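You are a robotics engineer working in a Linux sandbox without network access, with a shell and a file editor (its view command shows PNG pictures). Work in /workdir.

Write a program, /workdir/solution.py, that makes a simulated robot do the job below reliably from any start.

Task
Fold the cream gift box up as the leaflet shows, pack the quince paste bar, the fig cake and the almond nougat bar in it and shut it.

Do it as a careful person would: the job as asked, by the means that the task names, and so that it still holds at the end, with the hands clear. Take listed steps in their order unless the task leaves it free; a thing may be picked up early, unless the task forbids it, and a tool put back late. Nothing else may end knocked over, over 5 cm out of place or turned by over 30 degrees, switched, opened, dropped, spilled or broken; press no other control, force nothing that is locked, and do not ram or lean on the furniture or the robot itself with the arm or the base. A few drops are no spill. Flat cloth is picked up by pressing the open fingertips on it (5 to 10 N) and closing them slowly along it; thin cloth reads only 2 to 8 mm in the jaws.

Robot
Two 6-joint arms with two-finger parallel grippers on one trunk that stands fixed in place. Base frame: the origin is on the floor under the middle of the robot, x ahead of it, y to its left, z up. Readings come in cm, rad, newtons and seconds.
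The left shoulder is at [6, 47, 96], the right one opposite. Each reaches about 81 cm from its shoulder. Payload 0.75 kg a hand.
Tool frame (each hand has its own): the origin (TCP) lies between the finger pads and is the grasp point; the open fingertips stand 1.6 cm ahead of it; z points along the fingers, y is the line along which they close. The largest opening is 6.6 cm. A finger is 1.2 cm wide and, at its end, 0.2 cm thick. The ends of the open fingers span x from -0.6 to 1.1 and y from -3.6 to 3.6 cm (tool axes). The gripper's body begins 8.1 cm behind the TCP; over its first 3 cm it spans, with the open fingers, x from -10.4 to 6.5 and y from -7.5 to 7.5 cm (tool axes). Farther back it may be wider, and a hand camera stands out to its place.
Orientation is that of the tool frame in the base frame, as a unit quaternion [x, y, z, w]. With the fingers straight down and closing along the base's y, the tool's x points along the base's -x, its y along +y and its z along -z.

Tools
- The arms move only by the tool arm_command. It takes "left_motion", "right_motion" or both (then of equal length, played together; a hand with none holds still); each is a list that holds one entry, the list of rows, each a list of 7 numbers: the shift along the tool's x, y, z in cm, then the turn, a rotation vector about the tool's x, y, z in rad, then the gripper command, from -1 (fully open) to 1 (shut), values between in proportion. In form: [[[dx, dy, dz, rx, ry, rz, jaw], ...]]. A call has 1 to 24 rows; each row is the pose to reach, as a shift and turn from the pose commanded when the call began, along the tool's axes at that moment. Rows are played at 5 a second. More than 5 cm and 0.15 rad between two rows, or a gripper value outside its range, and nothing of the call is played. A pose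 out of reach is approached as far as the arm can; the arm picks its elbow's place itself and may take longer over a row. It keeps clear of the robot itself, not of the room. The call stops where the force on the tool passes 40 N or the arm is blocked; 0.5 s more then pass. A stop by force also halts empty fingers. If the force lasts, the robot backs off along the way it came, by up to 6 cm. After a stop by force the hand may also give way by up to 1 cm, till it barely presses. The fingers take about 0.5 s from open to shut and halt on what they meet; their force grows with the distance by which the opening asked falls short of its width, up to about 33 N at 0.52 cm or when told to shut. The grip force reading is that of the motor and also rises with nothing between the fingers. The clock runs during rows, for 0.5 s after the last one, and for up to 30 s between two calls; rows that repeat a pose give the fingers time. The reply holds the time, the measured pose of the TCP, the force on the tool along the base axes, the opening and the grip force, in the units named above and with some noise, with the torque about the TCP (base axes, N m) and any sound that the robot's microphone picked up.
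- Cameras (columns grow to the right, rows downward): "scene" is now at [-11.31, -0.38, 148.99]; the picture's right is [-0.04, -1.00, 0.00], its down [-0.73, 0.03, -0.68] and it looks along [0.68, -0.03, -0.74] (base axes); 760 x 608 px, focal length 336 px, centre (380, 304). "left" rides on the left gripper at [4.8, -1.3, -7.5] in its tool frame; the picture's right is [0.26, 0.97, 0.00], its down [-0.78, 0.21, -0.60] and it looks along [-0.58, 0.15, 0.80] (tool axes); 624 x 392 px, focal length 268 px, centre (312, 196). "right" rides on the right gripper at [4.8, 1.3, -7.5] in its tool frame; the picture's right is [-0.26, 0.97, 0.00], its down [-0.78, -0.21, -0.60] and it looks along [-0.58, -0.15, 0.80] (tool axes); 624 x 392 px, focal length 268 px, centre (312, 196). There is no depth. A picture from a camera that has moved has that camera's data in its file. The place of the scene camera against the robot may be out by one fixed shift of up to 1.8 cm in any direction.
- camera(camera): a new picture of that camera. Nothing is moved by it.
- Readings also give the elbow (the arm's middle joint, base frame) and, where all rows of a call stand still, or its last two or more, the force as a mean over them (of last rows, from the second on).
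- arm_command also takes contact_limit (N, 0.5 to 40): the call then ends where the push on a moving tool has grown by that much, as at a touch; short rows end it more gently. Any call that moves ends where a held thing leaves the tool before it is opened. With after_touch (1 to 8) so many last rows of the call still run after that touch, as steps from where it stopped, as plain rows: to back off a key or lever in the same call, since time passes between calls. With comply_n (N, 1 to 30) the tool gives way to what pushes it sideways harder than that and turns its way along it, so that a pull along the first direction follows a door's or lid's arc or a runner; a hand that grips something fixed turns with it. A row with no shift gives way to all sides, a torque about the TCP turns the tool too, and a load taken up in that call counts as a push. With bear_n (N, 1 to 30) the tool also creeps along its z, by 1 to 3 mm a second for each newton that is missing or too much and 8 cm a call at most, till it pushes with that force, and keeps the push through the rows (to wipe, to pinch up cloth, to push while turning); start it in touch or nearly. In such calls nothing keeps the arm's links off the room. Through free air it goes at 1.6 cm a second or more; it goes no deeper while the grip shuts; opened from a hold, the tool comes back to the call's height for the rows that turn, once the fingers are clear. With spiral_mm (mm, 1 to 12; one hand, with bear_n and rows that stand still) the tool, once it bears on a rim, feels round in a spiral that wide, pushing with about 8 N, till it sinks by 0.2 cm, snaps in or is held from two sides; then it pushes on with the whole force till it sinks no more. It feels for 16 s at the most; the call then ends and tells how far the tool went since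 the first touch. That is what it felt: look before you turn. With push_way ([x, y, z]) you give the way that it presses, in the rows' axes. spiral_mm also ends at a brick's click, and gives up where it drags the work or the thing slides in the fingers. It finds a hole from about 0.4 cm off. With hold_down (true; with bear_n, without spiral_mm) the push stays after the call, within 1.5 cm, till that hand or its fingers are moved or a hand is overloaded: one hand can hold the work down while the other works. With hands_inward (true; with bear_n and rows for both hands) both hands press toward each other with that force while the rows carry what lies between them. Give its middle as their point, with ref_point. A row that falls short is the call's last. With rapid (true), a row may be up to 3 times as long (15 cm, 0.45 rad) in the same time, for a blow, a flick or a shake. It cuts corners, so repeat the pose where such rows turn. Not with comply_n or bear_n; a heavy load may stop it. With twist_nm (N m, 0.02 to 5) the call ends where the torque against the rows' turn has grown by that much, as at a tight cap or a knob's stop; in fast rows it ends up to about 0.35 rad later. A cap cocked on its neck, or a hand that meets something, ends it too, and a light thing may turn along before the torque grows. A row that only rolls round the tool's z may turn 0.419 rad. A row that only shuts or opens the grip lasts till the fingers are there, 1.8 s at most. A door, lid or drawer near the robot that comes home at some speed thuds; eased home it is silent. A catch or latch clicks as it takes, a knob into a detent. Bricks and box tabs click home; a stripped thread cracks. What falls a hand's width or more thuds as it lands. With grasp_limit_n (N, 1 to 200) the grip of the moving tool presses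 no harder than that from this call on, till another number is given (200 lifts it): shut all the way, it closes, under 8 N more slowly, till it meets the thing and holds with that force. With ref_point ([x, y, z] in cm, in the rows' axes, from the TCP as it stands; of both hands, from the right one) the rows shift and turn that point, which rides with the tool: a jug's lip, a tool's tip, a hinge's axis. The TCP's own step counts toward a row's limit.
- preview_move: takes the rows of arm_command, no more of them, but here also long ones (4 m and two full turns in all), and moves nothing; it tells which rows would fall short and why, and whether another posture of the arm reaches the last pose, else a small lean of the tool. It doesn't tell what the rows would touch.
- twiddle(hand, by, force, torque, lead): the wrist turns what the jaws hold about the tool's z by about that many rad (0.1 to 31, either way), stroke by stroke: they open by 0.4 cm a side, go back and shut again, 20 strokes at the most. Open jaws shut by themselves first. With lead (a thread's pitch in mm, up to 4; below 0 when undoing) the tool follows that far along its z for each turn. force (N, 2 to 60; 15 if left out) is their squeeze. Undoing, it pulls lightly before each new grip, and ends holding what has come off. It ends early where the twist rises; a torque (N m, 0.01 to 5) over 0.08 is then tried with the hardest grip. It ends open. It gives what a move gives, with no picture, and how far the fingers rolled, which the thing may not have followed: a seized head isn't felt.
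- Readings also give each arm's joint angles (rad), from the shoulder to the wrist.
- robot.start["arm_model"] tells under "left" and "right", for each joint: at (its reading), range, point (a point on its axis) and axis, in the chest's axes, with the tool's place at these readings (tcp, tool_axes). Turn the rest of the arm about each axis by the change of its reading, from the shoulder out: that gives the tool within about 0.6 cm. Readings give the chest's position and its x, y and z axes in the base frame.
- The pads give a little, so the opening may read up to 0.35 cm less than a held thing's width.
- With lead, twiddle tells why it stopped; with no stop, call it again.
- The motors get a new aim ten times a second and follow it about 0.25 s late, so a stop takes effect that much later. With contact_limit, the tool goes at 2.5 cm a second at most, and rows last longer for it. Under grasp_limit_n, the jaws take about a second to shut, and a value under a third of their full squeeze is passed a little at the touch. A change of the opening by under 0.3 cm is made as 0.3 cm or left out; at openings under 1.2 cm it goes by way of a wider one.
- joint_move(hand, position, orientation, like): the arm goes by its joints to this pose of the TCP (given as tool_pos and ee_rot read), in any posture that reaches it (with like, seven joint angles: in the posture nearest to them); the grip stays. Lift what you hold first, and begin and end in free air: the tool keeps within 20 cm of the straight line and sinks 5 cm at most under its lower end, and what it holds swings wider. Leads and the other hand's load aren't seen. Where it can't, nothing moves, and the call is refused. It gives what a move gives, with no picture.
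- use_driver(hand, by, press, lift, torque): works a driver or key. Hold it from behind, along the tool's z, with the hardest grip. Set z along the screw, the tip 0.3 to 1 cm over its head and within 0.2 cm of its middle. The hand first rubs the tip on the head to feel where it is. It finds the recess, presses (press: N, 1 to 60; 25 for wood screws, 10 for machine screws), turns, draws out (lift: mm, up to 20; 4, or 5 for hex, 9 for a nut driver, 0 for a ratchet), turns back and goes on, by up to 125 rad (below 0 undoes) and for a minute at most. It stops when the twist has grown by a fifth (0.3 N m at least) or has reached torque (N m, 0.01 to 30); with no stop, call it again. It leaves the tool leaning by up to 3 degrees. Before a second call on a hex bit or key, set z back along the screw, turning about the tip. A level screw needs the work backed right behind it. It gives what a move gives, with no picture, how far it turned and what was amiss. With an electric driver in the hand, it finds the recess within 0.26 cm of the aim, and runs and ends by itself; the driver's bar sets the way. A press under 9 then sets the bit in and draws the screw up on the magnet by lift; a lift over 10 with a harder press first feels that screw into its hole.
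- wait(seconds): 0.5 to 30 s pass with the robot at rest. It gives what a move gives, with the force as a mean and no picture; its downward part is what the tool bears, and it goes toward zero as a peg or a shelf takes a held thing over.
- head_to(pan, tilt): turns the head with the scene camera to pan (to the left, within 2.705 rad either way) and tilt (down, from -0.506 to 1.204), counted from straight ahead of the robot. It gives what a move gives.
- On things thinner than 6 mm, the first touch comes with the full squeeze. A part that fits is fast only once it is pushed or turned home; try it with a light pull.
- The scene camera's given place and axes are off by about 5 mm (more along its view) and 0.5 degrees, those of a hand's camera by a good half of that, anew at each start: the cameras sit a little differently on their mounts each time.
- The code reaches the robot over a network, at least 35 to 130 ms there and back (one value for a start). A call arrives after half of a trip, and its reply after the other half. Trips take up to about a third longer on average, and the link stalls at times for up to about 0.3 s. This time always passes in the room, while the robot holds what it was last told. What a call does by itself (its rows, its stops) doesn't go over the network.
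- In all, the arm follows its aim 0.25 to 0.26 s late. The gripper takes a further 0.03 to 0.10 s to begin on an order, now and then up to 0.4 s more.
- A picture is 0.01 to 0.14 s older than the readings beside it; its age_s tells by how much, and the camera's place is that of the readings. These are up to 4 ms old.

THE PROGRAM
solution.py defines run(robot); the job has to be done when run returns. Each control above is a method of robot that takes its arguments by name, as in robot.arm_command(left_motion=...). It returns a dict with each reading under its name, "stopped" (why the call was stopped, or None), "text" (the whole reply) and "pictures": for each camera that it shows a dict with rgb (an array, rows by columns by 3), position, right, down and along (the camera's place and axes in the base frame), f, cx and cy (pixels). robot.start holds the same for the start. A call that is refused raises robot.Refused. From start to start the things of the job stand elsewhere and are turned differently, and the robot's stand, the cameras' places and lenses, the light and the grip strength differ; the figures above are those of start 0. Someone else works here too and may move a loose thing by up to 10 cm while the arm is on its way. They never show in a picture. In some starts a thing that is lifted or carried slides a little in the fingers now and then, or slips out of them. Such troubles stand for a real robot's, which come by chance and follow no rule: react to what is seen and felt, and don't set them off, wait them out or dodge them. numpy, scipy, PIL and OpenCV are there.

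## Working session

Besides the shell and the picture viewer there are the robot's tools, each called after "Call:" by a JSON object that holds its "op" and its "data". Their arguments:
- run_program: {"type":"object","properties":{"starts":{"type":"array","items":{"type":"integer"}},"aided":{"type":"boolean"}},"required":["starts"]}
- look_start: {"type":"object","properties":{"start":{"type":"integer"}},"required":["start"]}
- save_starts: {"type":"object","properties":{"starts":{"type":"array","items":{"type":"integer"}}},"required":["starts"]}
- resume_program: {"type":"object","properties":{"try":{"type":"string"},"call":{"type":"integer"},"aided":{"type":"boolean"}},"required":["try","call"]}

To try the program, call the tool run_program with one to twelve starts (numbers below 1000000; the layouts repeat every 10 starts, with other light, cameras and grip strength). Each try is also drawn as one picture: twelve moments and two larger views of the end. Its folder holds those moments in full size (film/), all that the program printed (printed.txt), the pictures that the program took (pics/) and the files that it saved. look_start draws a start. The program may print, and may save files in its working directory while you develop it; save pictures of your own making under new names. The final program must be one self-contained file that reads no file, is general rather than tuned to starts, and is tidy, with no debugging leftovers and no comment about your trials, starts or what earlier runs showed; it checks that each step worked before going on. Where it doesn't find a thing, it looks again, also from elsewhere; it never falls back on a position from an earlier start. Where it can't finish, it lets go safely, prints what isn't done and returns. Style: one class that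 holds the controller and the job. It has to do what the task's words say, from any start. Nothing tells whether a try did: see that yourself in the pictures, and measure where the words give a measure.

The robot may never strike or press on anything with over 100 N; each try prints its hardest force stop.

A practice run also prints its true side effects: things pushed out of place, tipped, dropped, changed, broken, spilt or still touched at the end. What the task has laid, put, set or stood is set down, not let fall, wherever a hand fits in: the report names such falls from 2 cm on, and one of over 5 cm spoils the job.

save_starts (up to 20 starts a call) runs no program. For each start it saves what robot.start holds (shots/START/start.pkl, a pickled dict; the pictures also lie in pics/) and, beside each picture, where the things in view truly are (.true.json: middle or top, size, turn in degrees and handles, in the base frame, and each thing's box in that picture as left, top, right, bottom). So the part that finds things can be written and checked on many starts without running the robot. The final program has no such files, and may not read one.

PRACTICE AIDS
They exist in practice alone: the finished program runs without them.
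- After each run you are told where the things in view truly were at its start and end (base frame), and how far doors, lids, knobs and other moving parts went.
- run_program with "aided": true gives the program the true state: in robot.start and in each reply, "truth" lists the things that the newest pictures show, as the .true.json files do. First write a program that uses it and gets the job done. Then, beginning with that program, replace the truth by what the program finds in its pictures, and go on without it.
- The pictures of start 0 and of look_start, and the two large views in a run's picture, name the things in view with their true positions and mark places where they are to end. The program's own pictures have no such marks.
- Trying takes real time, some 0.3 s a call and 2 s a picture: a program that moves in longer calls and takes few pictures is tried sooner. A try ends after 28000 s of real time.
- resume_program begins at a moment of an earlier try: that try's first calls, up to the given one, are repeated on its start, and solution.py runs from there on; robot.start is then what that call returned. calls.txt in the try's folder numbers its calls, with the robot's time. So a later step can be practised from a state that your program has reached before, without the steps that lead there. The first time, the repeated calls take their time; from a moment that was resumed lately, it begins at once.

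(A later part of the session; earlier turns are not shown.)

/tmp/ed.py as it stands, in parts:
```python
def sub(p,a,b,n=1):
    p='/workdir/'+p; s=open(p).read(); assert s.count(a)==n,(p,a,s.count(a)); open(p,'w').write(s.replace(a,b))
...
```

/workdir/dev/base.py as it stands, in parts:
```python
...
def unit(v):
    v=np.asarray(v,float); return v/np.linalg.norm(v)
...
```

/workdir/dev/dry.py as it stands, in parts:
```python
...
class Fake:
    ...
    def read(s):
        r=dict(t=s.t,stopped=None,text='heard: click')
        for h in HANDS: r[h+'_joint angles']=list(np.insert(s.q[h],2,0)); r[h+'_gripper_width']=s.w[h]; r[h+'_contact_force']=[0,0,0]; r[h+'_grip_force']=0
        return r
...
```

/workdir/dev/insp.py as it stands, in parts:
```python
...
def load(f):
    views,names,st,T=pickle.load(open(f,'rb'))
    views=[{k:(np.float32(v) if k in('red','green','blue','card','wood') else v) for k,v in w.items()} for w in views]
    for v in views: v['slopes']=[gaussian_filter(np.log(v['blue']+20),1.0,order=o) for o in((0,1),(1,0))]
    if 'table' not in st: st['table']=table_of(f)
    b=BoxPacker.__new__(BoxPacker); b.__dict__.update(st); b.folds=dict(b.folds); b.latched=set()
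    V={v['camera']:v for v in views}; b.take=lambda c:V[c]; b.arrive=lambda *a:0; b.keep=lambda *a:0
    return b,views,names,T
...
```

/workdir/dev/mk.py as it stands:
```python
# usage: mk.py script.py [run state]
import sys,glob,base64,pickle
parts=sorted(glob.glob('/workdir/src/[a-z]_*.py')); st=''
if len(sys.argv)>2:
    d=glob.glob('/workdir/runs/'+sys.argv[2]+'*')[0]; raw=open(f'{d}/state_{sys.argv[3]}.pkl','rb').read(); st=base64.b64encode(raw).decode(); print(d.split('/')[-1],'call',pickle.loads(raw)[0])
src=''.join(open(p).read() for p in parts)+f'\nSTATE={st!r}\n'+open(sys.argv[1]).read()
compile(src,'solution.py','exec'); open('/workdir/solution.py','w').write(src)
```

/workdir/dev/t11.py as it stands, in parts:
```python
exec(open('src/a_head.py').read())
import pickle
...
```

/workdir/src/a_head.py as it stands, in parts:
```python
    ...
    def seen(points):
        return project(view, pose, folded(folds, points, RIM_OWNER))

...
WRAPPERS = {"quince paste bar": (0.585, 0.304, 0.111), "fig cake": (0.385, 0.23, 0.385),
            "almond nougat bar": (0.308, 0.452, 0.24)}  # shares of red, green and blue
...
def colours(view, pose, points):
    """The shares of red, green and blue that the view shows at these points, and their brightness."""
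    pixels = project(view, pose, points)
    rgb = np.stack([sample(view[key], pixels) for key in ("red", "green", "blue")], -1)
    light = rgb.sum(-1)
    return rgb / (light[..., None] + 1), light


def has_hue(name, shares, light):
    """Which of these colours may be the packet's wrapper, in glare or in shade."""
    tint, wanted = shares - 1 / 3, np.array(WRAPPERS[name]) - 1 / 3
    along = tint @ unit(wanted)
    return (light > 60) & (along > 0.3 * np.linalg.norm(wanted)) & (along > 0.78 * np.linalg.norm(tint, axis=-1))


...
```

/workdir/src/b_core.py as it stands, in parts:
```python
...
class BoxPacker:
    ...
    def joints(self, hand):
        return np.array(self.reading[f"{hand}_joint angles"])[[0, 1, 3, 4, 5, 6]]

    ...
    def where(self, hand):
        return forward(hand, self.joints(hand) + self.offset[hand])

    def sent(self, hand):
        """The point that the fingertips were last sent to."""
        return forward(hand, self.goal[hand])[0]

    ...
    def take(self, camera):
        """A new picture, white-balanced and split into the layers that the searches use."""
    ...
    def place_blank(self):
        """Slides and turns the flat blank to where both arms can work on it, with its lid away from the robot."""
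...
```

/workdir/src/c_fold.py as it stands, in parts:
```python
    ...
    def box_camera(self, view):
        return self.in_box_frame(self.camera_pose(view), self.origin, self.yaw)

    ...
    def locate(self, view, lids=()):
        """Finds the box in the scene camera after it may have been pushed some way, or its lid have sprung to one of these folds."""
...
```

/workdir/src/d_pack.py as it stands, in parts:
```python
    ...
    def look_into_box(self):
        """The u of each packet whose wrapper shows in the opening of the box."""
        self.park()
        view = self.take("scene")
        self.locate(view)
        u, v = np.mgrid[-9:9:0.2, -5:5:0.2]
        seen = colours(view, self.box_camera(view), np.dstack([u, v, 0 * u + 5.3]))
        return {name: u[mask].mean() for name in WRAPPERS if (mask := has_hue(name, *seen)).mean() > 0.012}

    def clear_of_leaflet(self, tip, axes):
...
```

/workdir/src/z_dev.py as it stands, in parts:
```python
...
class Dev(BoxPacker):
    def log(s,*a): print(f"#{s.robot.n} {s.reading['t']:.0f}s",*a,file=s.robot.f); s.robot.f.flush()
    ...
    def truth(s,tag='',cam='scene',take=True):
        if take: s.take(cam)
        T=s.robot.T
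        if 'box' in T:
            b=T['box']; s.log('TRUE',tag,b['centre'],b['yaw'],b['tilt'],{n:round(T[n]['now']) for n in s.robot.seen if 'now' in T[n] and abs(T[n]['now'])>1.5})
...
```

```bash
cd /workdir && grep -nE "in box|TEXT|PRINT|carry|MARK pack" runs/116_start89/log.txt | cut -c1-220; grep -B4 -A3 "40 N" runs/116_start89/log.txt | cut -c1-200; ls runs/116_start89/inbox*; cat > dev/ib.py <<'E'
import sys
exec(open('/workdir/dev/insp.py').read().split("if __name")[0])
rows=[]
for f in sys.argv[1:]:
    b,views,names,T=load(f); view=views[0]
    u, v = np.mgrid[-9:9:0.2, -5:5:0.2]
    pts=np.dstack([u, v, 0 * u + 5.3]); seen = colours(view, b.box_camera(view), pts)
    im=np.uint8((seen[0]*seen[1][...,None]*1.6).clip(0,255))[...,::-1]
    masks=[has_hue(n,*seen) for n in WRAPPERS]
    print(f,[round(m.mean(),3) for m in masks],[ (np.median(seen[0][m],0),np.median(seen[1][m])) for m in masks if m.any()])
    m=np.uint8(np.dstack([masks[1],masks[2],masks[0]])*255)
    rows.append(np.hstack([np.rot90(im),np.rot90(m)]))
cv2.imwrite('/workdir/v/b.png',cv2.resize(np.vstack(rows),None,fx=5,fy=5,interpolation=0))
E
python3 dev/ib.py runs/116_start89/inbox*
```

```text
6:#29 33s carry qui True [ 30.8  34.1 171. ] -> [34. 46.] tilt 0 slant 0 lift 2.5 true [34.2, 45.5, 75.0] 51.0 0
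9:#44 53s carry fig True [51.7 35.4 31.5] -> [52. 46.] tilt 0 slant 0 lift 2.5 true [52.0, 45.3, 75.0] -130.0 0
12:#59 74s carry alm True [ 42.  -28.6  19.5] -> [ 42. -46.] tilt 0 slant 0 lift 2.5 true [41.5, -46.2, 75.0] -50.0 0
15:   #66 TEXT ['stopped in row 23 (right hand): the force on the tool passed its limit at 40 N (the readings are from after the stop); the commanded pose is now the measured one']
76:   #353 TEXT ['heard: click, click']
93:   #406 TEXT ['heard: click, click']
100:#427 627s    in box {'qui': np.float64(5.5)}
103:#443 652s carry fig True [51.7 45.5 49.5] -> [37.42 23.09] tilt 0 slant 15 lift 2.5 true [37.6, 5.7, 75.4] 177.0 0
104:#448 661s    in box {'qui': np.float64(-3.5), 'fig': np.float64(-4.5)}
107:#464 687s carry alm True [ 41.3 -46.1 130.5] -> [ 35.5  -22.22] tilt 0 slant 15 lift 2.5 true [37.1, 0.6, 75.3] -3.0 0
108:#469 696s    in box {'qui': np.float64(-3.0), 'fig': np.float64(-4.4), 'alm': np.float64(0.2)}
109:#472 697s    in box {'qui': np.float64(-3.1), 'fig': np.float64(-4.3), 'alm': np.float64(0.2)}
110:#472 697s MARK packing
135:#580 873s PRINT The box is folded, packed and shut.
#52 65s pick alm True width 4.12 grip 5.1
#59 74s carry alm True [ 42.  -28.6  19.5] -> [ 42. -46.] tilt 0 slant 0 lift 2.5 true [41.5, -46.2, 75.0] -50.0 0
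#61 78s MARK cleared
#62 78s DRAG from [32.66  9.09] -163 turn 60 to [39.  0.] {'left': [-19.0, 0.0], 'right': [6.0, 24.5]} far 65.5
   #66 TEXT ['stopped in row 23 (right hand): the force on the tool passed its limit at 40 N (the readings are from after the stop); the commanded pose is now the measured one']
#69 95s DRAG from [31.05  5.48] -125 turn 49 to [42.32  3.45] {'left': [-19.0, 0.0], 'right': [11.3, 18.0]} far 65.5
#76 112s DRAG from [36.4   2.77] -82 turn 6 to [42.32  3.45] {'left': [-19.0, 0.0], 'right': [19.0, 0.0]} far 65.5
#98 142s CAL n {'left': 7, 'right': 7, 'scene': 2} chi 1.21 max 5.5 box [36.3   1.88 74.03] -76.2 cpu 0.6
runs/116_start89/inbox_427.pkl
runs/116_start89/inbox_448.pkl
runs/116_start89/inbox_469.pkl
runs/116_start89/inbox_472.pkl
runs/116_start89/inbox_427.pkl [np.float64(0.026), np.float64(0.0), np.float64(0.0)] [(array([0.4 , 0.34, 0.25], dtype=float32), np.float32(175.74002))]
runs/116_start89/inbox_448.pkl [np.float64(0.062), np.float64(0.06), np.float64(0.0)] [(array([0.4 , 0.34, 0.25], dtype=float32), np.float32(143.82762)), (array([0.41, 0.25, 0.34], dtype=float32), np.float32(148.07367))]
runs/116_start89/inbox_469.pkl [np.float64(0.073), np.float64(0.055), np.float64(0.11)] [(array([0.4 , 0.34, 0.24], dtype=float32), np.float32(128.76529)), (array([0.4 , 0.24, 0.34], dtype=float32), np.float32(138.92554)), (array([0.33, 0.43, 0.23], dtype=float32), np.float32(235.25862))]
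runs/116_start89/inbox_472.pkl [np.float64(0.066), np.float64(0.057), np.float64(0.112)] [(array([0.4 , 0.34, 0.25], dtype=float32), np.float32(129.28398)), (array([0.41, 0.24, 0.34], dtype=float32), np.float32(140.62387)), (array([0.33, 0.43, 0.23], dtype=float32), np.float32(236.44626))]
```

View /workdir/v/b.png

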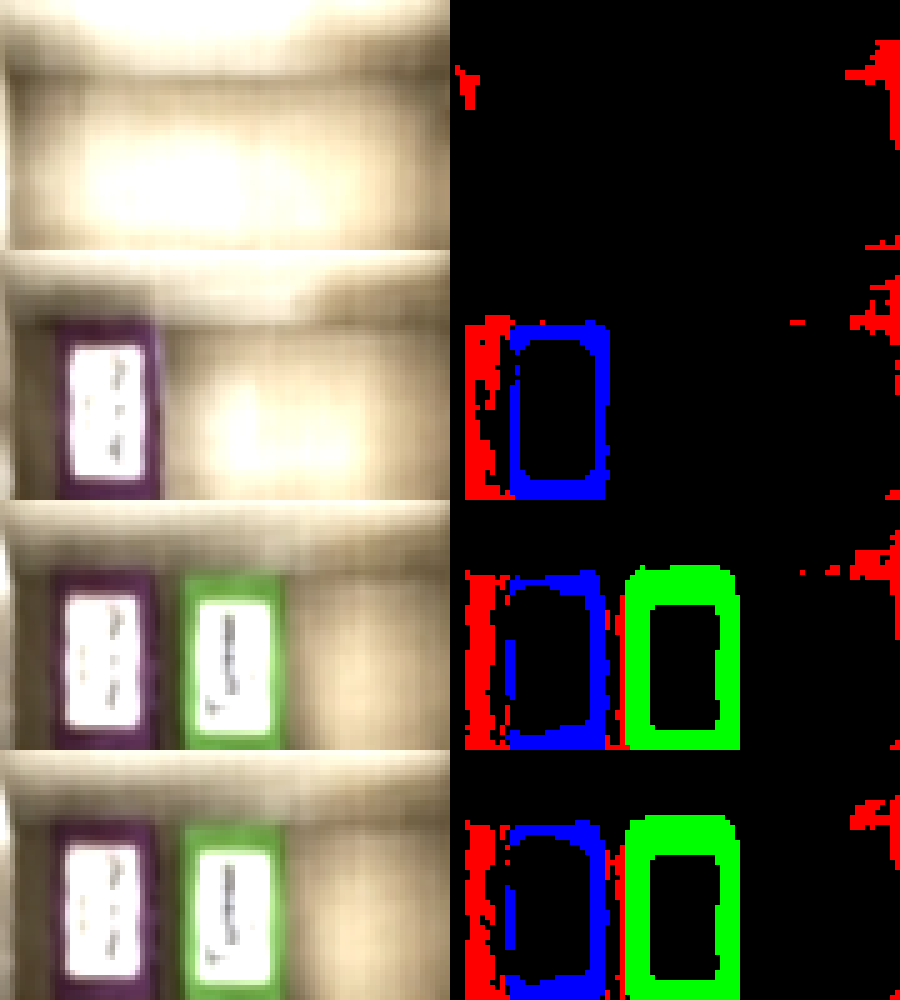

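```bash
cd /workdir && cat > dev/ib2.py <<'E'
import sys
exec(open('/workdir/dev/insp.py').read().split("if __name")[0])
fs=sorted(glob.glob('/workdir/runs/*/insp_*.pkl')+glob.glob('/workdir/runs/*/inbox_*.pkl'))
out=[]
for f in fs:
    if int(f.split('_')[-1][:-4])<380: continue
    try: b,views,names,T=load(f)
    except Exception: continue
    if not(b.folds.get('left top',0)>80 and b.folds.get('right top',0)>80 and b.folds.get('lid',0)<30) or b.table is None: continue
    view=views[0]; b.locate(view,(5.,20.))
    u, v = np.mgrid[-9:9:0.2, -5:5:0.2]
    seen = colours(view, b.box_camera(view), np.dstack([u, v, 0 * u + 5.3]))
    inside=[n in T and np.hypot(*(np.array(T[n]['centre'][:2])-b.origin[:2]))<10 for n in WRAPPERS]
    out.append((f[14:],seen,inside))
pickle.dump(out,open('/tmp/ib.pkl','wb')); print(len(out))
E
time python3 dev/ib2.py; cat > dev/ib3.py <<'E'
exec(open('/workdir/dev/insp.py').read().split("if __name")[0])
out=pickle.load(open('/tmp/ib.pkl','rb'))
print(len({f.split('/')[0].split('_')[1] for f,_,_ in out}),'starts')
for k,name in enumerate(WRAPPERS):
  for th in (0.3,0.4,0.5,0.6,0.7):
    pos,neg=[],[]
    for f,(shares,light),inside in out:
        tint, wanted = shares - 1 / 3, np.array(WRAPPERS[name]) - 1 / 3
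        along = tint @ unit(wanted)
        m=((light > 60) & (along > th * np.linalg.norm(wanted)) & (along > 0.78 * np.linalg.norm(tint, axis=-1))).mean()
        (pos if inside[k] else neg).append((round(float(m),3),f))
    print(name[:3],th,len(pos),'lowest in',[p[0] for p in sorted(pos)[:5]],sorted(pos)[0][1],'| highest out',len(neg),[p[0] for p in sorted(neg)[::-1][:7]],sorted(neg)[-1][1])
E
python3 dev/ib3.py
```

```text
78
25 starts
qui 0.3 47 lowest in [0.114, 0.115, 0.117, 0.119, 0.12] 084_start36/insp_487.pkl | highest out 31 [0.073, 0.07, 0.066, 0.062, 0.05, 0.026, 0.025] 116_start89/inbox_469.pkl
qui 0.4 47 lowest in [0.099, 0.102, 0.102, 0.102, 0.104] 089_start37/insp_573.pkl | highest out 31 [0.023, 0.003, 0.002, 0.001, 0.001, 0.001, 0.0] 113_start70/insp_616.pkl
qui 0.5 47 lowest in [0.082, 0.087, 0.088, 0.089, 0.09] 111_start70/insp_552.pkl | highest out 31 [0.013, 0.0, 0.0, 0.0, 0.0, 0.0, 0.0] 113_start70/insp_616.pkl
qui 0.6 47 lowest in [0.05, 0.068, 0.07, 0.07, 0.07] 111_start70/insp_552.pkl | highest out 31 [0.008, 0.0, 0.0, 0.0, 0.0, 0.0, 0.0] 113_start70/insp_616.pkl
qui 0.7 47 lowest in [0.03, 0.042, 0.047, 0.048, 0.05] 111_start70/insp_552.pkl | highest out 31 [0.006, 0.0, 0.0, 0.0, 0.0, 0.0, 0.0] 113_start70/insp_616.pkl
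fig 0.3 51 lowest in [0.024, 0.027, 0.031, 0.033, 0.038] 112_start70/insp_537.pkl | highest out 27 [0.003, 0.0, 0.0, 0.0, 0.0, 0.0, 0.0] 113_start70/insp_616.pkl
fig 0.4 51 lowest in [0.02, 0.023, 0.027, 0.029, 0.03] 112_start70/insp_537.pkl | highest out 27 [0.003, 0.0, 0.0, 0.0, 0.0, 0.0, 0.0] 113_start70/insp_616.pkl
fig 0.5 51 lowest in [0.016, 0.02, 0.022, 0.023, 0.024] 112_start70/insp_537.pkl | highest out 27 [0.003, 0.0, 0.0, 0.0, 0.0, 0.0, 0.0] 113_start70/insp_616.pkl
fig 0.6 51 lowest in [0.01, 0.011, 0.013, 0.018, 0.018] 111_start70/insp_552.pkl | highest out 27 [0.003, 0.0, 0.0, 0.0, 0.0, 0.0, 0.0] 113_start70/insp_616.pkl
fig 0.7 51 lowest in [0.001, 0.006, 0.008, 0.009, 0.01] 111_start70/insp_552.pkl | highest out 27 [0.003, 0.0, 0.0, 0.0, 0.0, 0.0, 0.0] 113_start70/insp_616.pkl
alm 0.3 50 lowest in [0.098, 0.1, 0.101, 0.102, 0.104] 111_start70/insp_552.pkl | highest out 28 [0.0, 0.0, 0.0, 0.0, 0.0, 0.0, 0.0] 116_start89/insp_424.pkl
alm 0.4 50 lowest in [0.089, 0.089, 0.093, 0.095, 0.096] 111_start70/insp_552.pkl | highest out 28 [0.0, 0.0, 0.0, 0.0, 0.0, 0.0, 0.0] 116_start89/insp_424.pkl
alm 0.5 50 lowest in [0.08, 0.083, 0.086, 0.087, 0.088] 111_start70/insp_552.pkl | highest out 28 [0.0, 0.0, 0.0, 0.0, 0.0, 0.0, 0.0] 116_start89/insp_424.pkl
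alm 0.6 50 lowest in [0.061, 0.067, 0.068, 0.069, 0.075] 111_start70/insp_552.pkl | highest out 28 [0.0, 0.0, 0.0, 0.0, 0.0, 0.0, 0.0] 116_start89/insp_424.pkl
alm 0.7 50 lowest in [0.04, 0.043, 0.046, 0.046, 0.055] 111_start70/insp_552.pkl | highest out 28 [0.0, 0.0, 0.0, 0.0, 0.0, 0.0, 0.0] 116_start89/insp_424.pkl
real	0m19.761s
user	0m18.601s
sys	0m1.135s
```

```bash
cd /workdir && cat > dev/ib3.py <<'E'
exec(open('/workdir/dev/insp.py').read().split("if __name")[0])
out=[o for o in pickle.load(open('/tmp/ib.pkl','rb')) if not o[0].startswith('113')]
ims=[]
for f,(shares,light),inside in out:
    if inside[1]:
        m=has_hue('fig cake',shares,light)
        ims.append((m.mean(),f,np.hstack([np.rot90(np.uint8((shares*light[...,None]*1.6).clip(0,255))[...,::-1]),np.rot90(np.uint8(np.dstack([m,light<=60,0*m])*255))])))
ims.sort(key=lambda t:t[0]); seen=set(); sel=[]
for a,f,im in ims:
    s=f.split('/')[0].split('_')[1]
    if s not in seen: seen.add(s); sel.append(im); print(round(a,3),f,end='; ')
print()
cv2.imwrite('/workdir/v/b.png',cv2.resize(np.vstack(sel[:4]),None,fx=4,fy=4,interpolation=0))
for k,name in enumerate(WRAPPERS):
 for dark in (60,35):
  for th in (0.3,0.5,0.55):
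    pos,neg=[],[]
    for f,(shares,light),inside in out:
        tint, wanted = shares - 1 / 3, np.array(WRAPPERS[name]) - 1 / 3
        along = tint @ unit(wanted)
        m=((light > dark) & (along > th * np.linalg.norm(wanted)) & (along > 0.78 * np.linalg.norm(tint, axis=-1))).mean()
        (pos if inside[k] else neg).append((round(float(m),3),f))
    print(name[:3],dark,th,len(pos),'lowest in',[p[0] for p in sorted(pos)[:5]],'| highest out',len(neg),[p[0] for p in sorted(neg)[::-1][:4]])
E
python3 dev/ib3.py
```

```text
0.024 112_start70/insp_537.pkl; 0.046 083_start22/insp_499.pkl; 0.047 084_start39/insp_488.pkl; 0.052 084_start35/insp_518.pkl; 0.054 116_start89/insp_511.pkl; 0.058 084_start32/insp_498.pkl; 0.063 083_start27/insp_479.pkl; 0.067 084_start34/insp_504.pkl; 0.07 101_start69/insp_637.pkl; 0.072 084_start33/insp_493.pkl; 0.074 083_start29/insp_525.pkl; 0.076 058_start8/insp_555.pkl; 0.077 101_start65/insp_543.pkl; 0.077 083_start24/insp_522.pkl; 0.077 084_start31/insp_504.pkl; 0.079 083_start26/insp_545.pkl; 0.079 084_start38/insp_489.pkl; 0.08 084_start36/insp_487.pkl; 0.084 089_start37/insp_573.pkl; 0.084 083_start21/insp_524.pkl; 0.084 111_start79/insp_528.pkl; 0.084 101_start61/insp_525.pkl; 0.085 101_start64/insp_650.pkl; 0.088 111_start72/insp_521.pkl; 0.1 084_start30/insp_528.pkl; 
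qui 60 0.3 46 lowest in [0.114, 0.115, 0.117, 0.119, 0.12] | highest out 30 [0.073, 0.07, 0.066, 0.062]
qui 60 0.5 46 lowest in [0.082, 0.087, 0.088, 0.089, 0.09] | highest out 30 [0.0, 0.0, 0.0, 0.0]
qui 60 0.55 46 lowest in [0.069, 0.077, 0.08, 0.08, 0.081] | highest out 30 [0.0, 0.0, 0.0, 0.0]
qui 35 0.3 46 lowest in [0.114, 0.115, 0.117, 0.119, 0.12] | highest out 30 [0.073, 0.07, 0.066, 0.062]
qui 35 0.5 46 lowest in [0.082, 0.087, 0.088, 0.089, 0.09] | highest out 30 [0.0, 0.0, 0.0, 0.0]
qui 35 0.55 46 lowest in [0.069, 0.077, 0.08, 0.08, 0.081] | highest out 30 [0.0, 0.0, 0.0, 0.0]
fig 60 0.3 50 lowest in [0.024, 0.027, 0.031, 0.033, 0.038] | highest out 26 [0.0, 0.0, 0.0, 0.0]
fig 60 0.5 50 lowest in [0.016, 0.02, 0.022, 0.023, 0.024] | highest out 26 [0.0, 0.0, 0.0, 0.0]
fig 60 0.55 50 lowest in [0.013, 0.016, 0.017, 0.02, 0.022] | highest out 26 [0.0, 0.0, 0.0, 0.0]
fig 35 0.3 50 lowest in [0.024, 0.027, 0.031, 0.033, 0.038] | highest out 26 [0.0, 0.0, 0.0, 0.0]
fig 35 0.5 50 lowest in [0.016, 0.02, 0.022, 0.023, 0.024] | highest out 26 [0.0, 0.0, 0.0, 0.0]
fig 35 0.55 50 lowest in [0.013, 0.016, 0.017, 0.02, 0.022] | highest out 26 [0.0, 0.0, 0.0, 0.0]
alm 60 0.3 49 lowest in [0.098, 0.1, 0.101, 0.102, 0.104] | highest out 27 [0.0, 0.0, 0.0, 0.0]
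alm 60 0.5 49 lowest in [0.08, 0.083, 0.086, 0.087, 0.088] | highest out 27 [0.0, 0.0, 0.0, 0.0]
alm 60 0.55 49 lowest in [0.073, 0.077, 0.078, 0.079, 0.081] | highest out 27 [0.0, 0.0, 0.0, 0.0]
alm 35 0.3 49 lowest in [0.098, 0.1, 0.101, 0.102, 0.104] | highest out 27 [0.0, 0.0, 0.0, 0.0]
alm 35 0.5 49 lowest in [0.08, 0.083, 0.086, 0.087, 0.088] | highest out 27 [0.0, 0.0, 0.0, 0.0]
alm 35 0.55 49 lowest in [0.073, 0.077, 0.078, 0.079, 0.081] | highest out 27 [0.0, 0.0, 0.0, 0.0]
```

View /workdir/v/b.png

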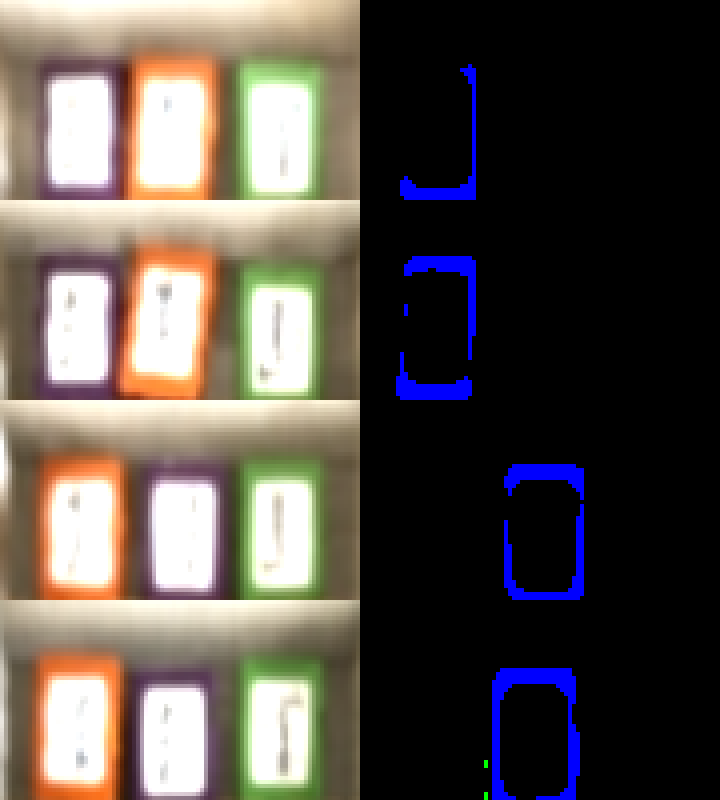

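```bash
cd /workdir && cat > dev/ib3.py <<'E'
exec(open('/workdir/dev/insp.py').read().split("if __name")[0])
out=[o for o in pickle.load(open('/tmp/ib.pkl','rb')) if not o[0].startswith('113')]
med=np.array([np.median(s[0],(0,1)) for f,s,i in out]); print(med.min(0),med.max(0),med.mean(0))
for k,name in enumerate(WRAPPERS):
 for mode in ('median','fixed'):
  for th in (0.4,0.5,0.6):
    pos,neg=[],[]
    for f,(shares,light),inside in out:
        base=np.median(shares,(0,1)) if mode=='median' else np.array([0.37,0.34,0.29])
        tint, wanted = shares - base, np.array(WRAPPERS[name]) - base
        along = tint @ unit(wanted)
        m=((light > 60) & (along > th * np.linalg.norm(wanted)) & (along > 0.78 * np.linalg.norm(tint, axis=-1))).mean()
        (pos if inside[k] else neg).append((round(float(m),3),f))
    print(name[:3],mode,th,len(pos),'lowest in',[p[0] for p in sorted(pos)[:5]],'| highest out',len(neg),[p[0] for p in sorted(neg)[::-1][:4]])
E
python3 dev/ib3.py
```

```text
[0.34 0.33 0.28] [0.38 0.34 0.32] [0.36 0.34 0.3 ]
qui median 0.4 46 lowest in [0.083, 0.09, 0.091, 0.092, 0.093] | highest out 30 [0.0, 0.0, 0.0, 0.0]
qui median 0.5 46 lowest in [0.056, 0.073, 0.076, 0.078, 0.078] | highest out 30 [0.0, 0.0, 0.0, 0.0]
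qui median 0.6 46 lowest in [0.035, 0.049, 0.056, 0.06, 0.06] | highest out 30 [0.0, 0.0, 0.0, 0.0]
qui fixed 0.4 46 lowest in [0.083, 0.087, 0.088, 0.089, 0.09] | highest out 30 [0.0, 0.0, 0.0, 0.0]
qui fixed 0.5 46 lowest in [0.057, 0.072, 0.073, 0.074, 0.074] | highest out 30 [0.0, 0.0, 0.0, 0.0]
qui fixed 0.6 46 lowest in [0.035, 0.05, 0.056, 0.057, 0.058] | highest out 30 [0.0, 0.0, 0.0, 0.0]
fig median 0.4 50 lowest in [0.034, 0.036, 0.038, 0.04, 0.041] | highest out 26 [0.0, 0.0, 0.0, 0.0]
fig median 0.5 50 lowest in [0.02, 0.021, 0.022, 0.023, 0.026] | highest out 26 [0.0, 0.0, 0.0, 0.0]
fig median 0.6 50 lowest in [0.006, 0.011, 0.011, 0.012, 0.016] | highest out 26 [0.0, 0.0, 0.0, 0.0]
fig fixed 0.4 50 lowest in [0.037, 0.037, 0.041, 0.042, 0.045] | highest out 26 [0.0, 0.0, 0.0, 0.0]
fig fixed 0.5 50 lowest in [0.022, 0.022, 0.024, 0.024, 0.028] | highest out 26 [0.0, 0.0, 0.0, 0.0]
fig fixed 0.6 50 lowest in [0.008, 0.011, 0.011, 0.012, 0.016] | highest out 26 [0.0, 0.0, 0.0, 0.0]
alm median 0.4 49 lowest in [0.081, 0.083, 0.087, 0.087, 0.088] | highest out 27 [0.0, 0.0, 0.0, 0.0]
alm median 0.5 49 lowest in [0.06, 0.064, 0.069, 0.074, 0.074] | highest out 27 [0.0, 0.0, 0.0, 0.0]
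alm median 0.6 49 lowest in [0.044, 0.044, 0.045, 0.048, 0.059] | highest out 27 [0.0, 0.0, 0.0, 0.0]
alm fixed 0.4 49 lowest in [0.078, 0.08, 0.084, 0.085, 0.087] | highest out 27 [0.0, 0.0, 0.0, 0.0]
alm fixed 0.5 49 lowest in [0.058, 0.063, 0.068, 0.072, 0.073] | highest out 27 [0.0, 0.0, 0.0, 0.0]
alm fixed 0.6 49 lowest in [0.041, 0.043, 0.043, 0.047, 0.057] | highest out 27 [0.0, 0.0, 0.0, 0.0]
```

```bash
cd /workdir && python3 - <<'E'
exec(open('/tmp/ed.py').read())
sub('src/a_head.py','''def has_hue(name, shares, light):
    """Which of these colours may be the packet's wrapper, in glare or in shade."""
    tint, wanted = shares - 1 / 3, np.array(WRAPPERS[name]) - 1 / 3
    along = tint @ unit(wanted)
    return (light > 60) & (along > 0.3 * np.linalg.norm(wanted)) & (along > 0.78 * np.linalg.norm(tint, axis=-1))
''','''def has_hue(name, shares, light, ground=1 / 3, least=0.3):
    """Which of these colours lie at least so far on the way from the ground's colour to that of the packet's wrapper."""
    tint, wanted = shares - ground, np.array(WRAPPERS[name]) - ground
    along = tint @ unit(wanted)
    return (light > 60) & (along > least * np.linalg.norm(wanted)) & (along > 0.78 * np.linalg.norm(tint, axis=-1))
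''')
sub('src/d_pack.py','''        """The u of each packet whose wrapper shows in the opening of the box."""''','''        """The u of each packet whose wrapper stands out from the shaded card in the opening of the box."""''')
sub('src/d_pack.py','''        seen = colours(view, self.box_camera(view), np.dstack([u, v, 0 * u + 5.3]))
        return {name: u[mask].mean() for name in WRAPPERS if (mask := has_hue(name, *seen)).mean() > 0.012}
''','''        shares, light = colours(view, self.box_camera(view), np.dstack([u, v, 0 * u + 5.3]))
        masks = {name: has_hue(name, shares, light, np.median(shares, (0, 1)), 0.38) for name in WRAPPERS}
        return {name: u[mask].mean() for name, mask in masks.items() if mask.mean() > 0.012}
''')
E
cat > dev/ib3.py <<'E'
exec(open('/workdir/dev/insp.py').read().split("if __name")[0])
out=[o for o in pickle.load(open('/tmp/ib.pkl','rb')) if not o[0].startswith('113')]
for k,name in enumerate(WRAPPERS):
    pos,neg=[],[]
    for f,(shares,light),inside in out:
        ths=[t for t in np.arange(0,1.2,0.02) if has_hue(name,shares,light,np.median(shares,(0,1)),t).mean()>0.012]
        (pos if inside[k] else neg).append(round(float(max(ths,default=0)),2))
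    print(name,'strength at which it is still found: in',sorted(pos)[:6],'out',sorted(neg)[::-1][:6])
E
python3 dev/ib3.py; sed -n 64,76p runs/116_start89/calls.txt; ls runs/116_start89/pics | sed -n 60,80p; ls runs/116_start89/film
```

```text
quince paste bar strength at which it is still found: in [0.72, 0.8, 0.8, 0.8, 0.86, 0.86] out [0.2, 0.2, 0.18, 0.18, 0.18, 0.18]
fig cake strength at which it is still found: in [0.56, 0.58, 0.58, 0.58, 0.62, 0.66] out [0.02, 0.02, 0.02, 0.0, 0.0, 0.0]
almond nougat bar strength at which it is still found: in [0.72, 0.74, 0.76, 0.76, 0.86, 0.86] out [0.02, 0.02, 0.02, 0.02, 0.02, 0.0]
64 83.1 s arm_command
65 84.9 s arm_command
66 90.1 s arm_command
67 91.6 s arm_command
68 94.8 s arm_command
69 94.8 s camera
70 97.8 s arm_command
71 99.3 s arm_command
72 100.8 s arm_command
73 106.2 s arm_command
74 108.2 s arm_command
75 112.0 s arm_command
76 112.1 s camera
107_left.png
108_right.json
108_right.png
111_left.json
111_left.png
112_right.json
112_right.png
114_left.json
114_left.png
115_right.json
115_right.png
118_scene.json
118_scene.png
123_scene.json
123_scene.png
127_right.json
127_right.png
133_right.json
133_right.png
141_right.json
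141_right.png
00_0s.png
01_402s.png
02_547s.png
03_594s.png
04_641s.png
05_696s.png
06_734s.png
07_810s.png
08_829s.png
09_839s.png
10_864s.png
11_879s.png
```

```bash
cd /workdir && cat > dev/dr9.py <<'E'
def script(b):
    play=b.play
    def slow(paths,**k):
        n=max(map(len,paths.values()))
        if not(len(paths)==2 and n>10 and all(p[5][2][2]<-9 for p in paths.values())): return play(paths,**k)
        for i in range(0,n,3):
            ok=play({h:p[i:i+3] for h,p in paths.items()})
            b.log(i,*[f"{h[0]} at {b.where(h)[0]} lag {b.where(h)[0]-b.sent(h)} F {b.reading[h+'_contact_force']} q {b.joints(h)}" for h in ('right',)],'L',b.where('left')[0]-b.sent('left'),b.reading['left_contact_force']); b.truth()
            if not ok: break
        b.take('right'); return ok
    b.play=slow
    b.place_blank()
E
python3 dev/mk.py dev/dr9.py 116_start89 cleared
```

```text
116_start89 call 61
```

Call:
{"op": "resume_program", "data": {"try": "116_start89", "call": 61, "aided": true}}

```text
start 89: the program ran to its end; ended at 134 s after 52 calls; force stops 0; side effects: none; picture: runs/117_start89/film.png
truly, at the start (base frame, cm): cream gift box middle [32.5, 8.6, 74.1], turned -163.0 degrees; quince paste bar middle [30.5, 33.7, 75.0], turned -9.0 degrees; cream gift box inside top [32.6, 8.2, 74.3], turned -163.0 degrees; fig cake middle [51.5, 35.0, 75.0], turned -149.0 degrees; almond nougat bar middle [42.2, -29.0, 75.0], turned 20.0 degrees; cream gift box lid middle [37.5, -7.3, 74.1], turned to -0.0 degrees (shut 90.0, open 0.0); cream gift box back wall middle [35.0, 0.6, 74.1], turned to -0.0 degrees (shut 90.0, open 0.0); cream gift box right lid wing middle [26.9, -10.7, 74.1], turned to 0.0 degrees (shut 90.0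, open 0.0); cream gift box tuck flap middle [39.8, -14.8, 74.1], turned to -0.0 degrees (shut 90.0, open 0.0); cream gift box left front ear middle [41.9, 20.3, 74.1], turned to -0.0 degrees (shut 90.0, open 0.0); cream gift box right back ear middle [23.0, -3.0, 74.1], turned to 0.0 degrees (shut 90.0, open 0.0); cream gift box left lid wing middle [48.1, -4.1, 74.1], turned to 0.0 degrees (shut 90.0, open 0.0); cream gift box left back ear middle [46.9, 4.5, 74.1], turned to 0.0 degrees (shut 90.0, open 0.0); cream gift box right outer wall middle [20.1, 4.7, 74.1], turned to -0.0 degrees (shut 90.0, open 0.0); cream gift box front wall middle [30.0, 16.6, 74.1], turned to 0.0 degrees (shut 90.0, open 0.0); cream gift box left wall top middle [47.7, 13.4, 74.1], turned to 0.0 degrees (shut 90.0, open 0.0)
truly, at the end (base frame, cm): cream gift box middle [36.4, 1.6, 74.2], turned -76.0 degrees; quince paste bar middle [34.2, 45.5, 75.0], turned 51.0 degrees; cream gift box inside top [36.7, 1.7, 74.3], turned -76.0 degrees; fig cake middle [52.0, 45.3, 75.0], turned -130.0 degrees; almond nougat bar middle [41.5, -46.2, 75.0], turned -50.0 degrees; cream gift box left inner wall middle [31.9, 20.0, 74.2], turned to 0.0 degrees (shut 90.0, open 0.0); cream gift box left wall top middle [32.6, 17.2, 74.2], turned to -0.0 degrees (shut 90.0, open 0.0); cream gift box left outer wall middle [33.3, 14.3, 74.2], turned to 0.0 degrees (shut 90.0, open 0.0); cream gift box right inner wall middle [40.8, -16.8, 74.2], turned to 0.0 degrees (shut 90.0, open 0.0); cream gift box left back ear middle [41.5, 15.7, 74.2], turned to 0.0 degrees (shut 90.0, open 0.0); cream gift box left front ear middle [25.4, 11.8, 74.2], turned to 0.0 degrees (shut 90.0, open 0.0); cream gift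 box right front ear middle [31.2, -12.5, 74.2], turned to 0.0 degrees (shut 90.0, open 0.0); cream gift box right wall top middle [40.1, -13.9, 74.2], turned to -0.0 degrees (shut 90.0, open 0.0); cream gift box right outer wall middle [39.4, -11.0, 74.2], turned to 0.0 degrees (shut 90.0, open 0.0); cream gift box left lid wing middle [50.1, 16.4, 74.2], turned to 0.0 degrees (shut 90.0, open 0.0)
truly, parts that move: cream gift box lid turns from 90 (shut) to 0 (open) degrees: -0 at the start, -0 to 0.1 on the way, -0 at the end; cream gift box back wall turns from 90 (shut) to 0 (open) degrees: -0 at the start, -0 to -0 on the way, -0 at the end; cream gift box right lid wing turns from 90 (shut) to 0 (open) degrees: 0 at the start, 0 to 0 on the way, 0 at the end; cream gift box tuck flap turns from 90 (shut) to 0 (open) degrees: -0 at the start, -0.2 to -0 on the way, 0 at the end; cream gift box left front ear turns from 90 (shut) to 0 (open) degrees: -0 at the start, -0 to -0 on the way, 0 at the end; cream gift box right back ear turns from 90 (shut) to 0 (open) degrees: 0 at the start, 0 to 0 on the way, 0 at the end; cream gift box left lid wing turns from 90 (shut) to 0 (open) degrees: 0 at the start, 0 to 0 on the way, 0 at the end; cream gift box left back ear turns from 90 (shut) to 0 (open) degrees: 0 at the start, 0 to 0 on the way, 0 at the end
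```

```bash
cd /workdir && cut -c1-230 runs/117_start89/log.txt
```

```text
#62 78s DRAG from [32.66  9.09] -163 turn 60 to [39.  0.] {'left': [-19.0, 0.0], 'right': [6.0, 24.5]} far 65.5
#66 86s 0 r at [ 36.75 -16.4   74.33] lag [-0.19 -0.05 -0.13] F [-8.4, -2.8, 9.6] q [ 0.63  0.48  2.19  1.63  0.26 -2.08] L [-0.18  0.25 -0.08] [8.2, -5.7, 5.7]
#67 86s TRUE  [32.3, 8.3, 74.2] -157.0 0 {}
#68 87s 3 r at [ 39.51 -16.45  74.31] lag [-0.17 -0.1  -0.15] F [-9.5, -2.9, 9.8] q [ 0.59  0.51  2.1   1.43  0.28 -1.92] L [-0.09  0.4  -0.05] [8.5, -6.0, 5.9]
#69 87s TRUE  [32.2, 7.9, 74.2] -151.0 0 {}
#70 88s 6 r at [ 42.12 -16.19  74.25] lag [-0.24 -0.11 -0.21] F [-10.0, -3.2, 11.8] q [ 0.55  0.56  2.01  1.26  0.31 -1.77] L [-0.12  0.38 -0.05] [6.7, -4.0, 5.7]
#71 88s TRUE  [32.1, 7.5, 74.2] -146.0 0 {}
#72 89s 9 r at [ 44.79 -15.8   74.23] lag [-0.15 -0.21 -0.23] F [-10.7, -4.2, 11.9] q [ 0.53  0.6   1.9   1.1   0.35 -1.61] L [-0.19  0.47 -0.1 ] [7.6, -3.6, 4.7]
#73 89s TRUE  [32.0, 6.9, 74.2] -140.0 0 {}
#74 90s 12 r at [ 47.32 -15.07  74.25] lag [-0.09 -0.21 -0.21] F [-11.4, -5.2, 13.3] q [ 0.51  0.66  1.79  1.    0.39 -1.52] L [-0.1   0.43 -0.01] [7.8, -2.2, 4.7]
#75 90s TRUE  [32.0, 6.3, 74.2] -135.0 0 {}
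#76 92s 15 r at [ 49.69 -14.22  74.15] lag [-0.07 -0.3  -0.31] F [-10.1, -4.5, 12.5] q [ 0.5   0.71  1.66  0.87  0.44 -1.39] L [-0.02  0.48 -0.06] [5.6, 0.5, 5.1]
#77 92s TRUE  [32.0, 5.6, 74.2] -129.0 0 {}
#78 93s 18 r at [ 51.93 -13.05  74.15] lag [-0.   -0.28 -0.31] F [-10.8, -6.7, 13.4] q [ 0.49  0.78  1.53  0.79  0.49 -1.29] L [0.02 0.42 0.03] [7.0, 0.2, 4.6]
#79 93s TRUE  [32.0, 4.8, 74.2] -124.0 0 {}
#80 94s 21 r at [ 54.   -11.77  74.11] lag [ 0.08 -0.33 -0.35] F [-11.2, -7.1, 14.2] q [ 0.5   0.84  1.4   0.71  0.55 -1.2 ] L [-0.02  0.42 -0.02] [7.2, 0.6, 4.8]
#81 94s TRUE  [32.1, 3.9, 74.2] -118.0 0 {}
#82 95s 24 r at [ 55.86 -10.32  74.2 ] lag [ 0.15 -0.37 -0.26] F [-10.5, -8.6, 12.1] q [ 0.5   0.91  1.25  0.64  0.6  -1.11] L [-0.    0.36  0.04] [7.8, 0.4, 5.0]
#83 95s TRUE  [32.3, 2.9, 74.2] -112.0 0 {}
#87 101s DRAG from [32.16  3.44] -112 turn 36 to [42.32  3.45] {'left': [-19.0, 0.0], 'right': [11.3, 18.0]} far 65.5
#91 109s 0 r at [ 46.76 -12.61  74.22] lag [-0.08  0.03 -0.24] F [-10.2, -4.8, 9.7] q [ 0.56  0.68  1.74  0.93  0.38 -1.41] L [-0.21  0.26 -0.01] [7.0, -2.8, 1.4]
#92 109s TRUE  [32.6, 3.0, 74.2] -107.0 0 {}
#93 110s 3 r at [ 49.01 -11.33  74.19] lag [-0.05 -0.03 -0.27] F [-10.7, -4.5, 9.9] q [ 0.56  0.73  1.61  0.81  0.43 -1.28] L [-0.25  0.32  0.01] [6.9, -1.1, 2.4]
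#94 110s TRUE  [33.2, 2.9, 74.2] -102.0 0 {}
#95 111s 6 r at [51.29 -9.93 74.29] lag [ 0.11 -0.1  -0.17] F [-11.2, -7.2, 10.6] q [ 0.56  0.8   1.47  0.7   0.49 -1.16] L [-0.04  0.4   0.02] [7.0, -0.7, 2.4]
#96 111s TRUE  [33.9, 2.7, 74.2] -97.0 0 {}
#97 112s 9 r at [53.27 -8.37 74.15] lag [ 0.12 -0.18 -0.31] F [-10.2, -7.7, 11.4] q [ 0.56  0.87  1.32  0.63  0.55 -1.07] L [-0.11  0.39  0.04] [5.6, 0.3, 3.3]
#98 112s TRUE  [34.6, 2.5, 74.2] -91.0 0 {}
#99 114s 12 r at [55.1  -6.74 74.2 ] lag [ 0.11 -0.28 -0.26] F [-10.8, -8.6, 10.5] q [ 0.57  0.95  1.16  0.56  0.62 -0.98] L [-0.2   0.37  0.  ] [5.7, 0.1, 3.4]
#100 114s TRUE  [35.4, 2.3, 74.2] -86.0 0 {}
#101 115s 15 r at [57.01 -4.91 74.12] lag [ 0.31 -0.3  -0.34] F [-11.9, -10.1, 11.5] q [ 0.58  1.05  0.94  0.49  0.71 -0.89] L [-0.23  0.27  0.02] [5.9, -0.6, 0.4]
#102 115s TRUE  [36.3, 2.1, 74.2] -81.0 0 {}
#106 121s DRAG from [36.45  2.5 ] -81 turn 5 to [42.32  3.45] {'left': [-19.0, 0.0], 'right': [19.0, 0.0]} far 65.5
```

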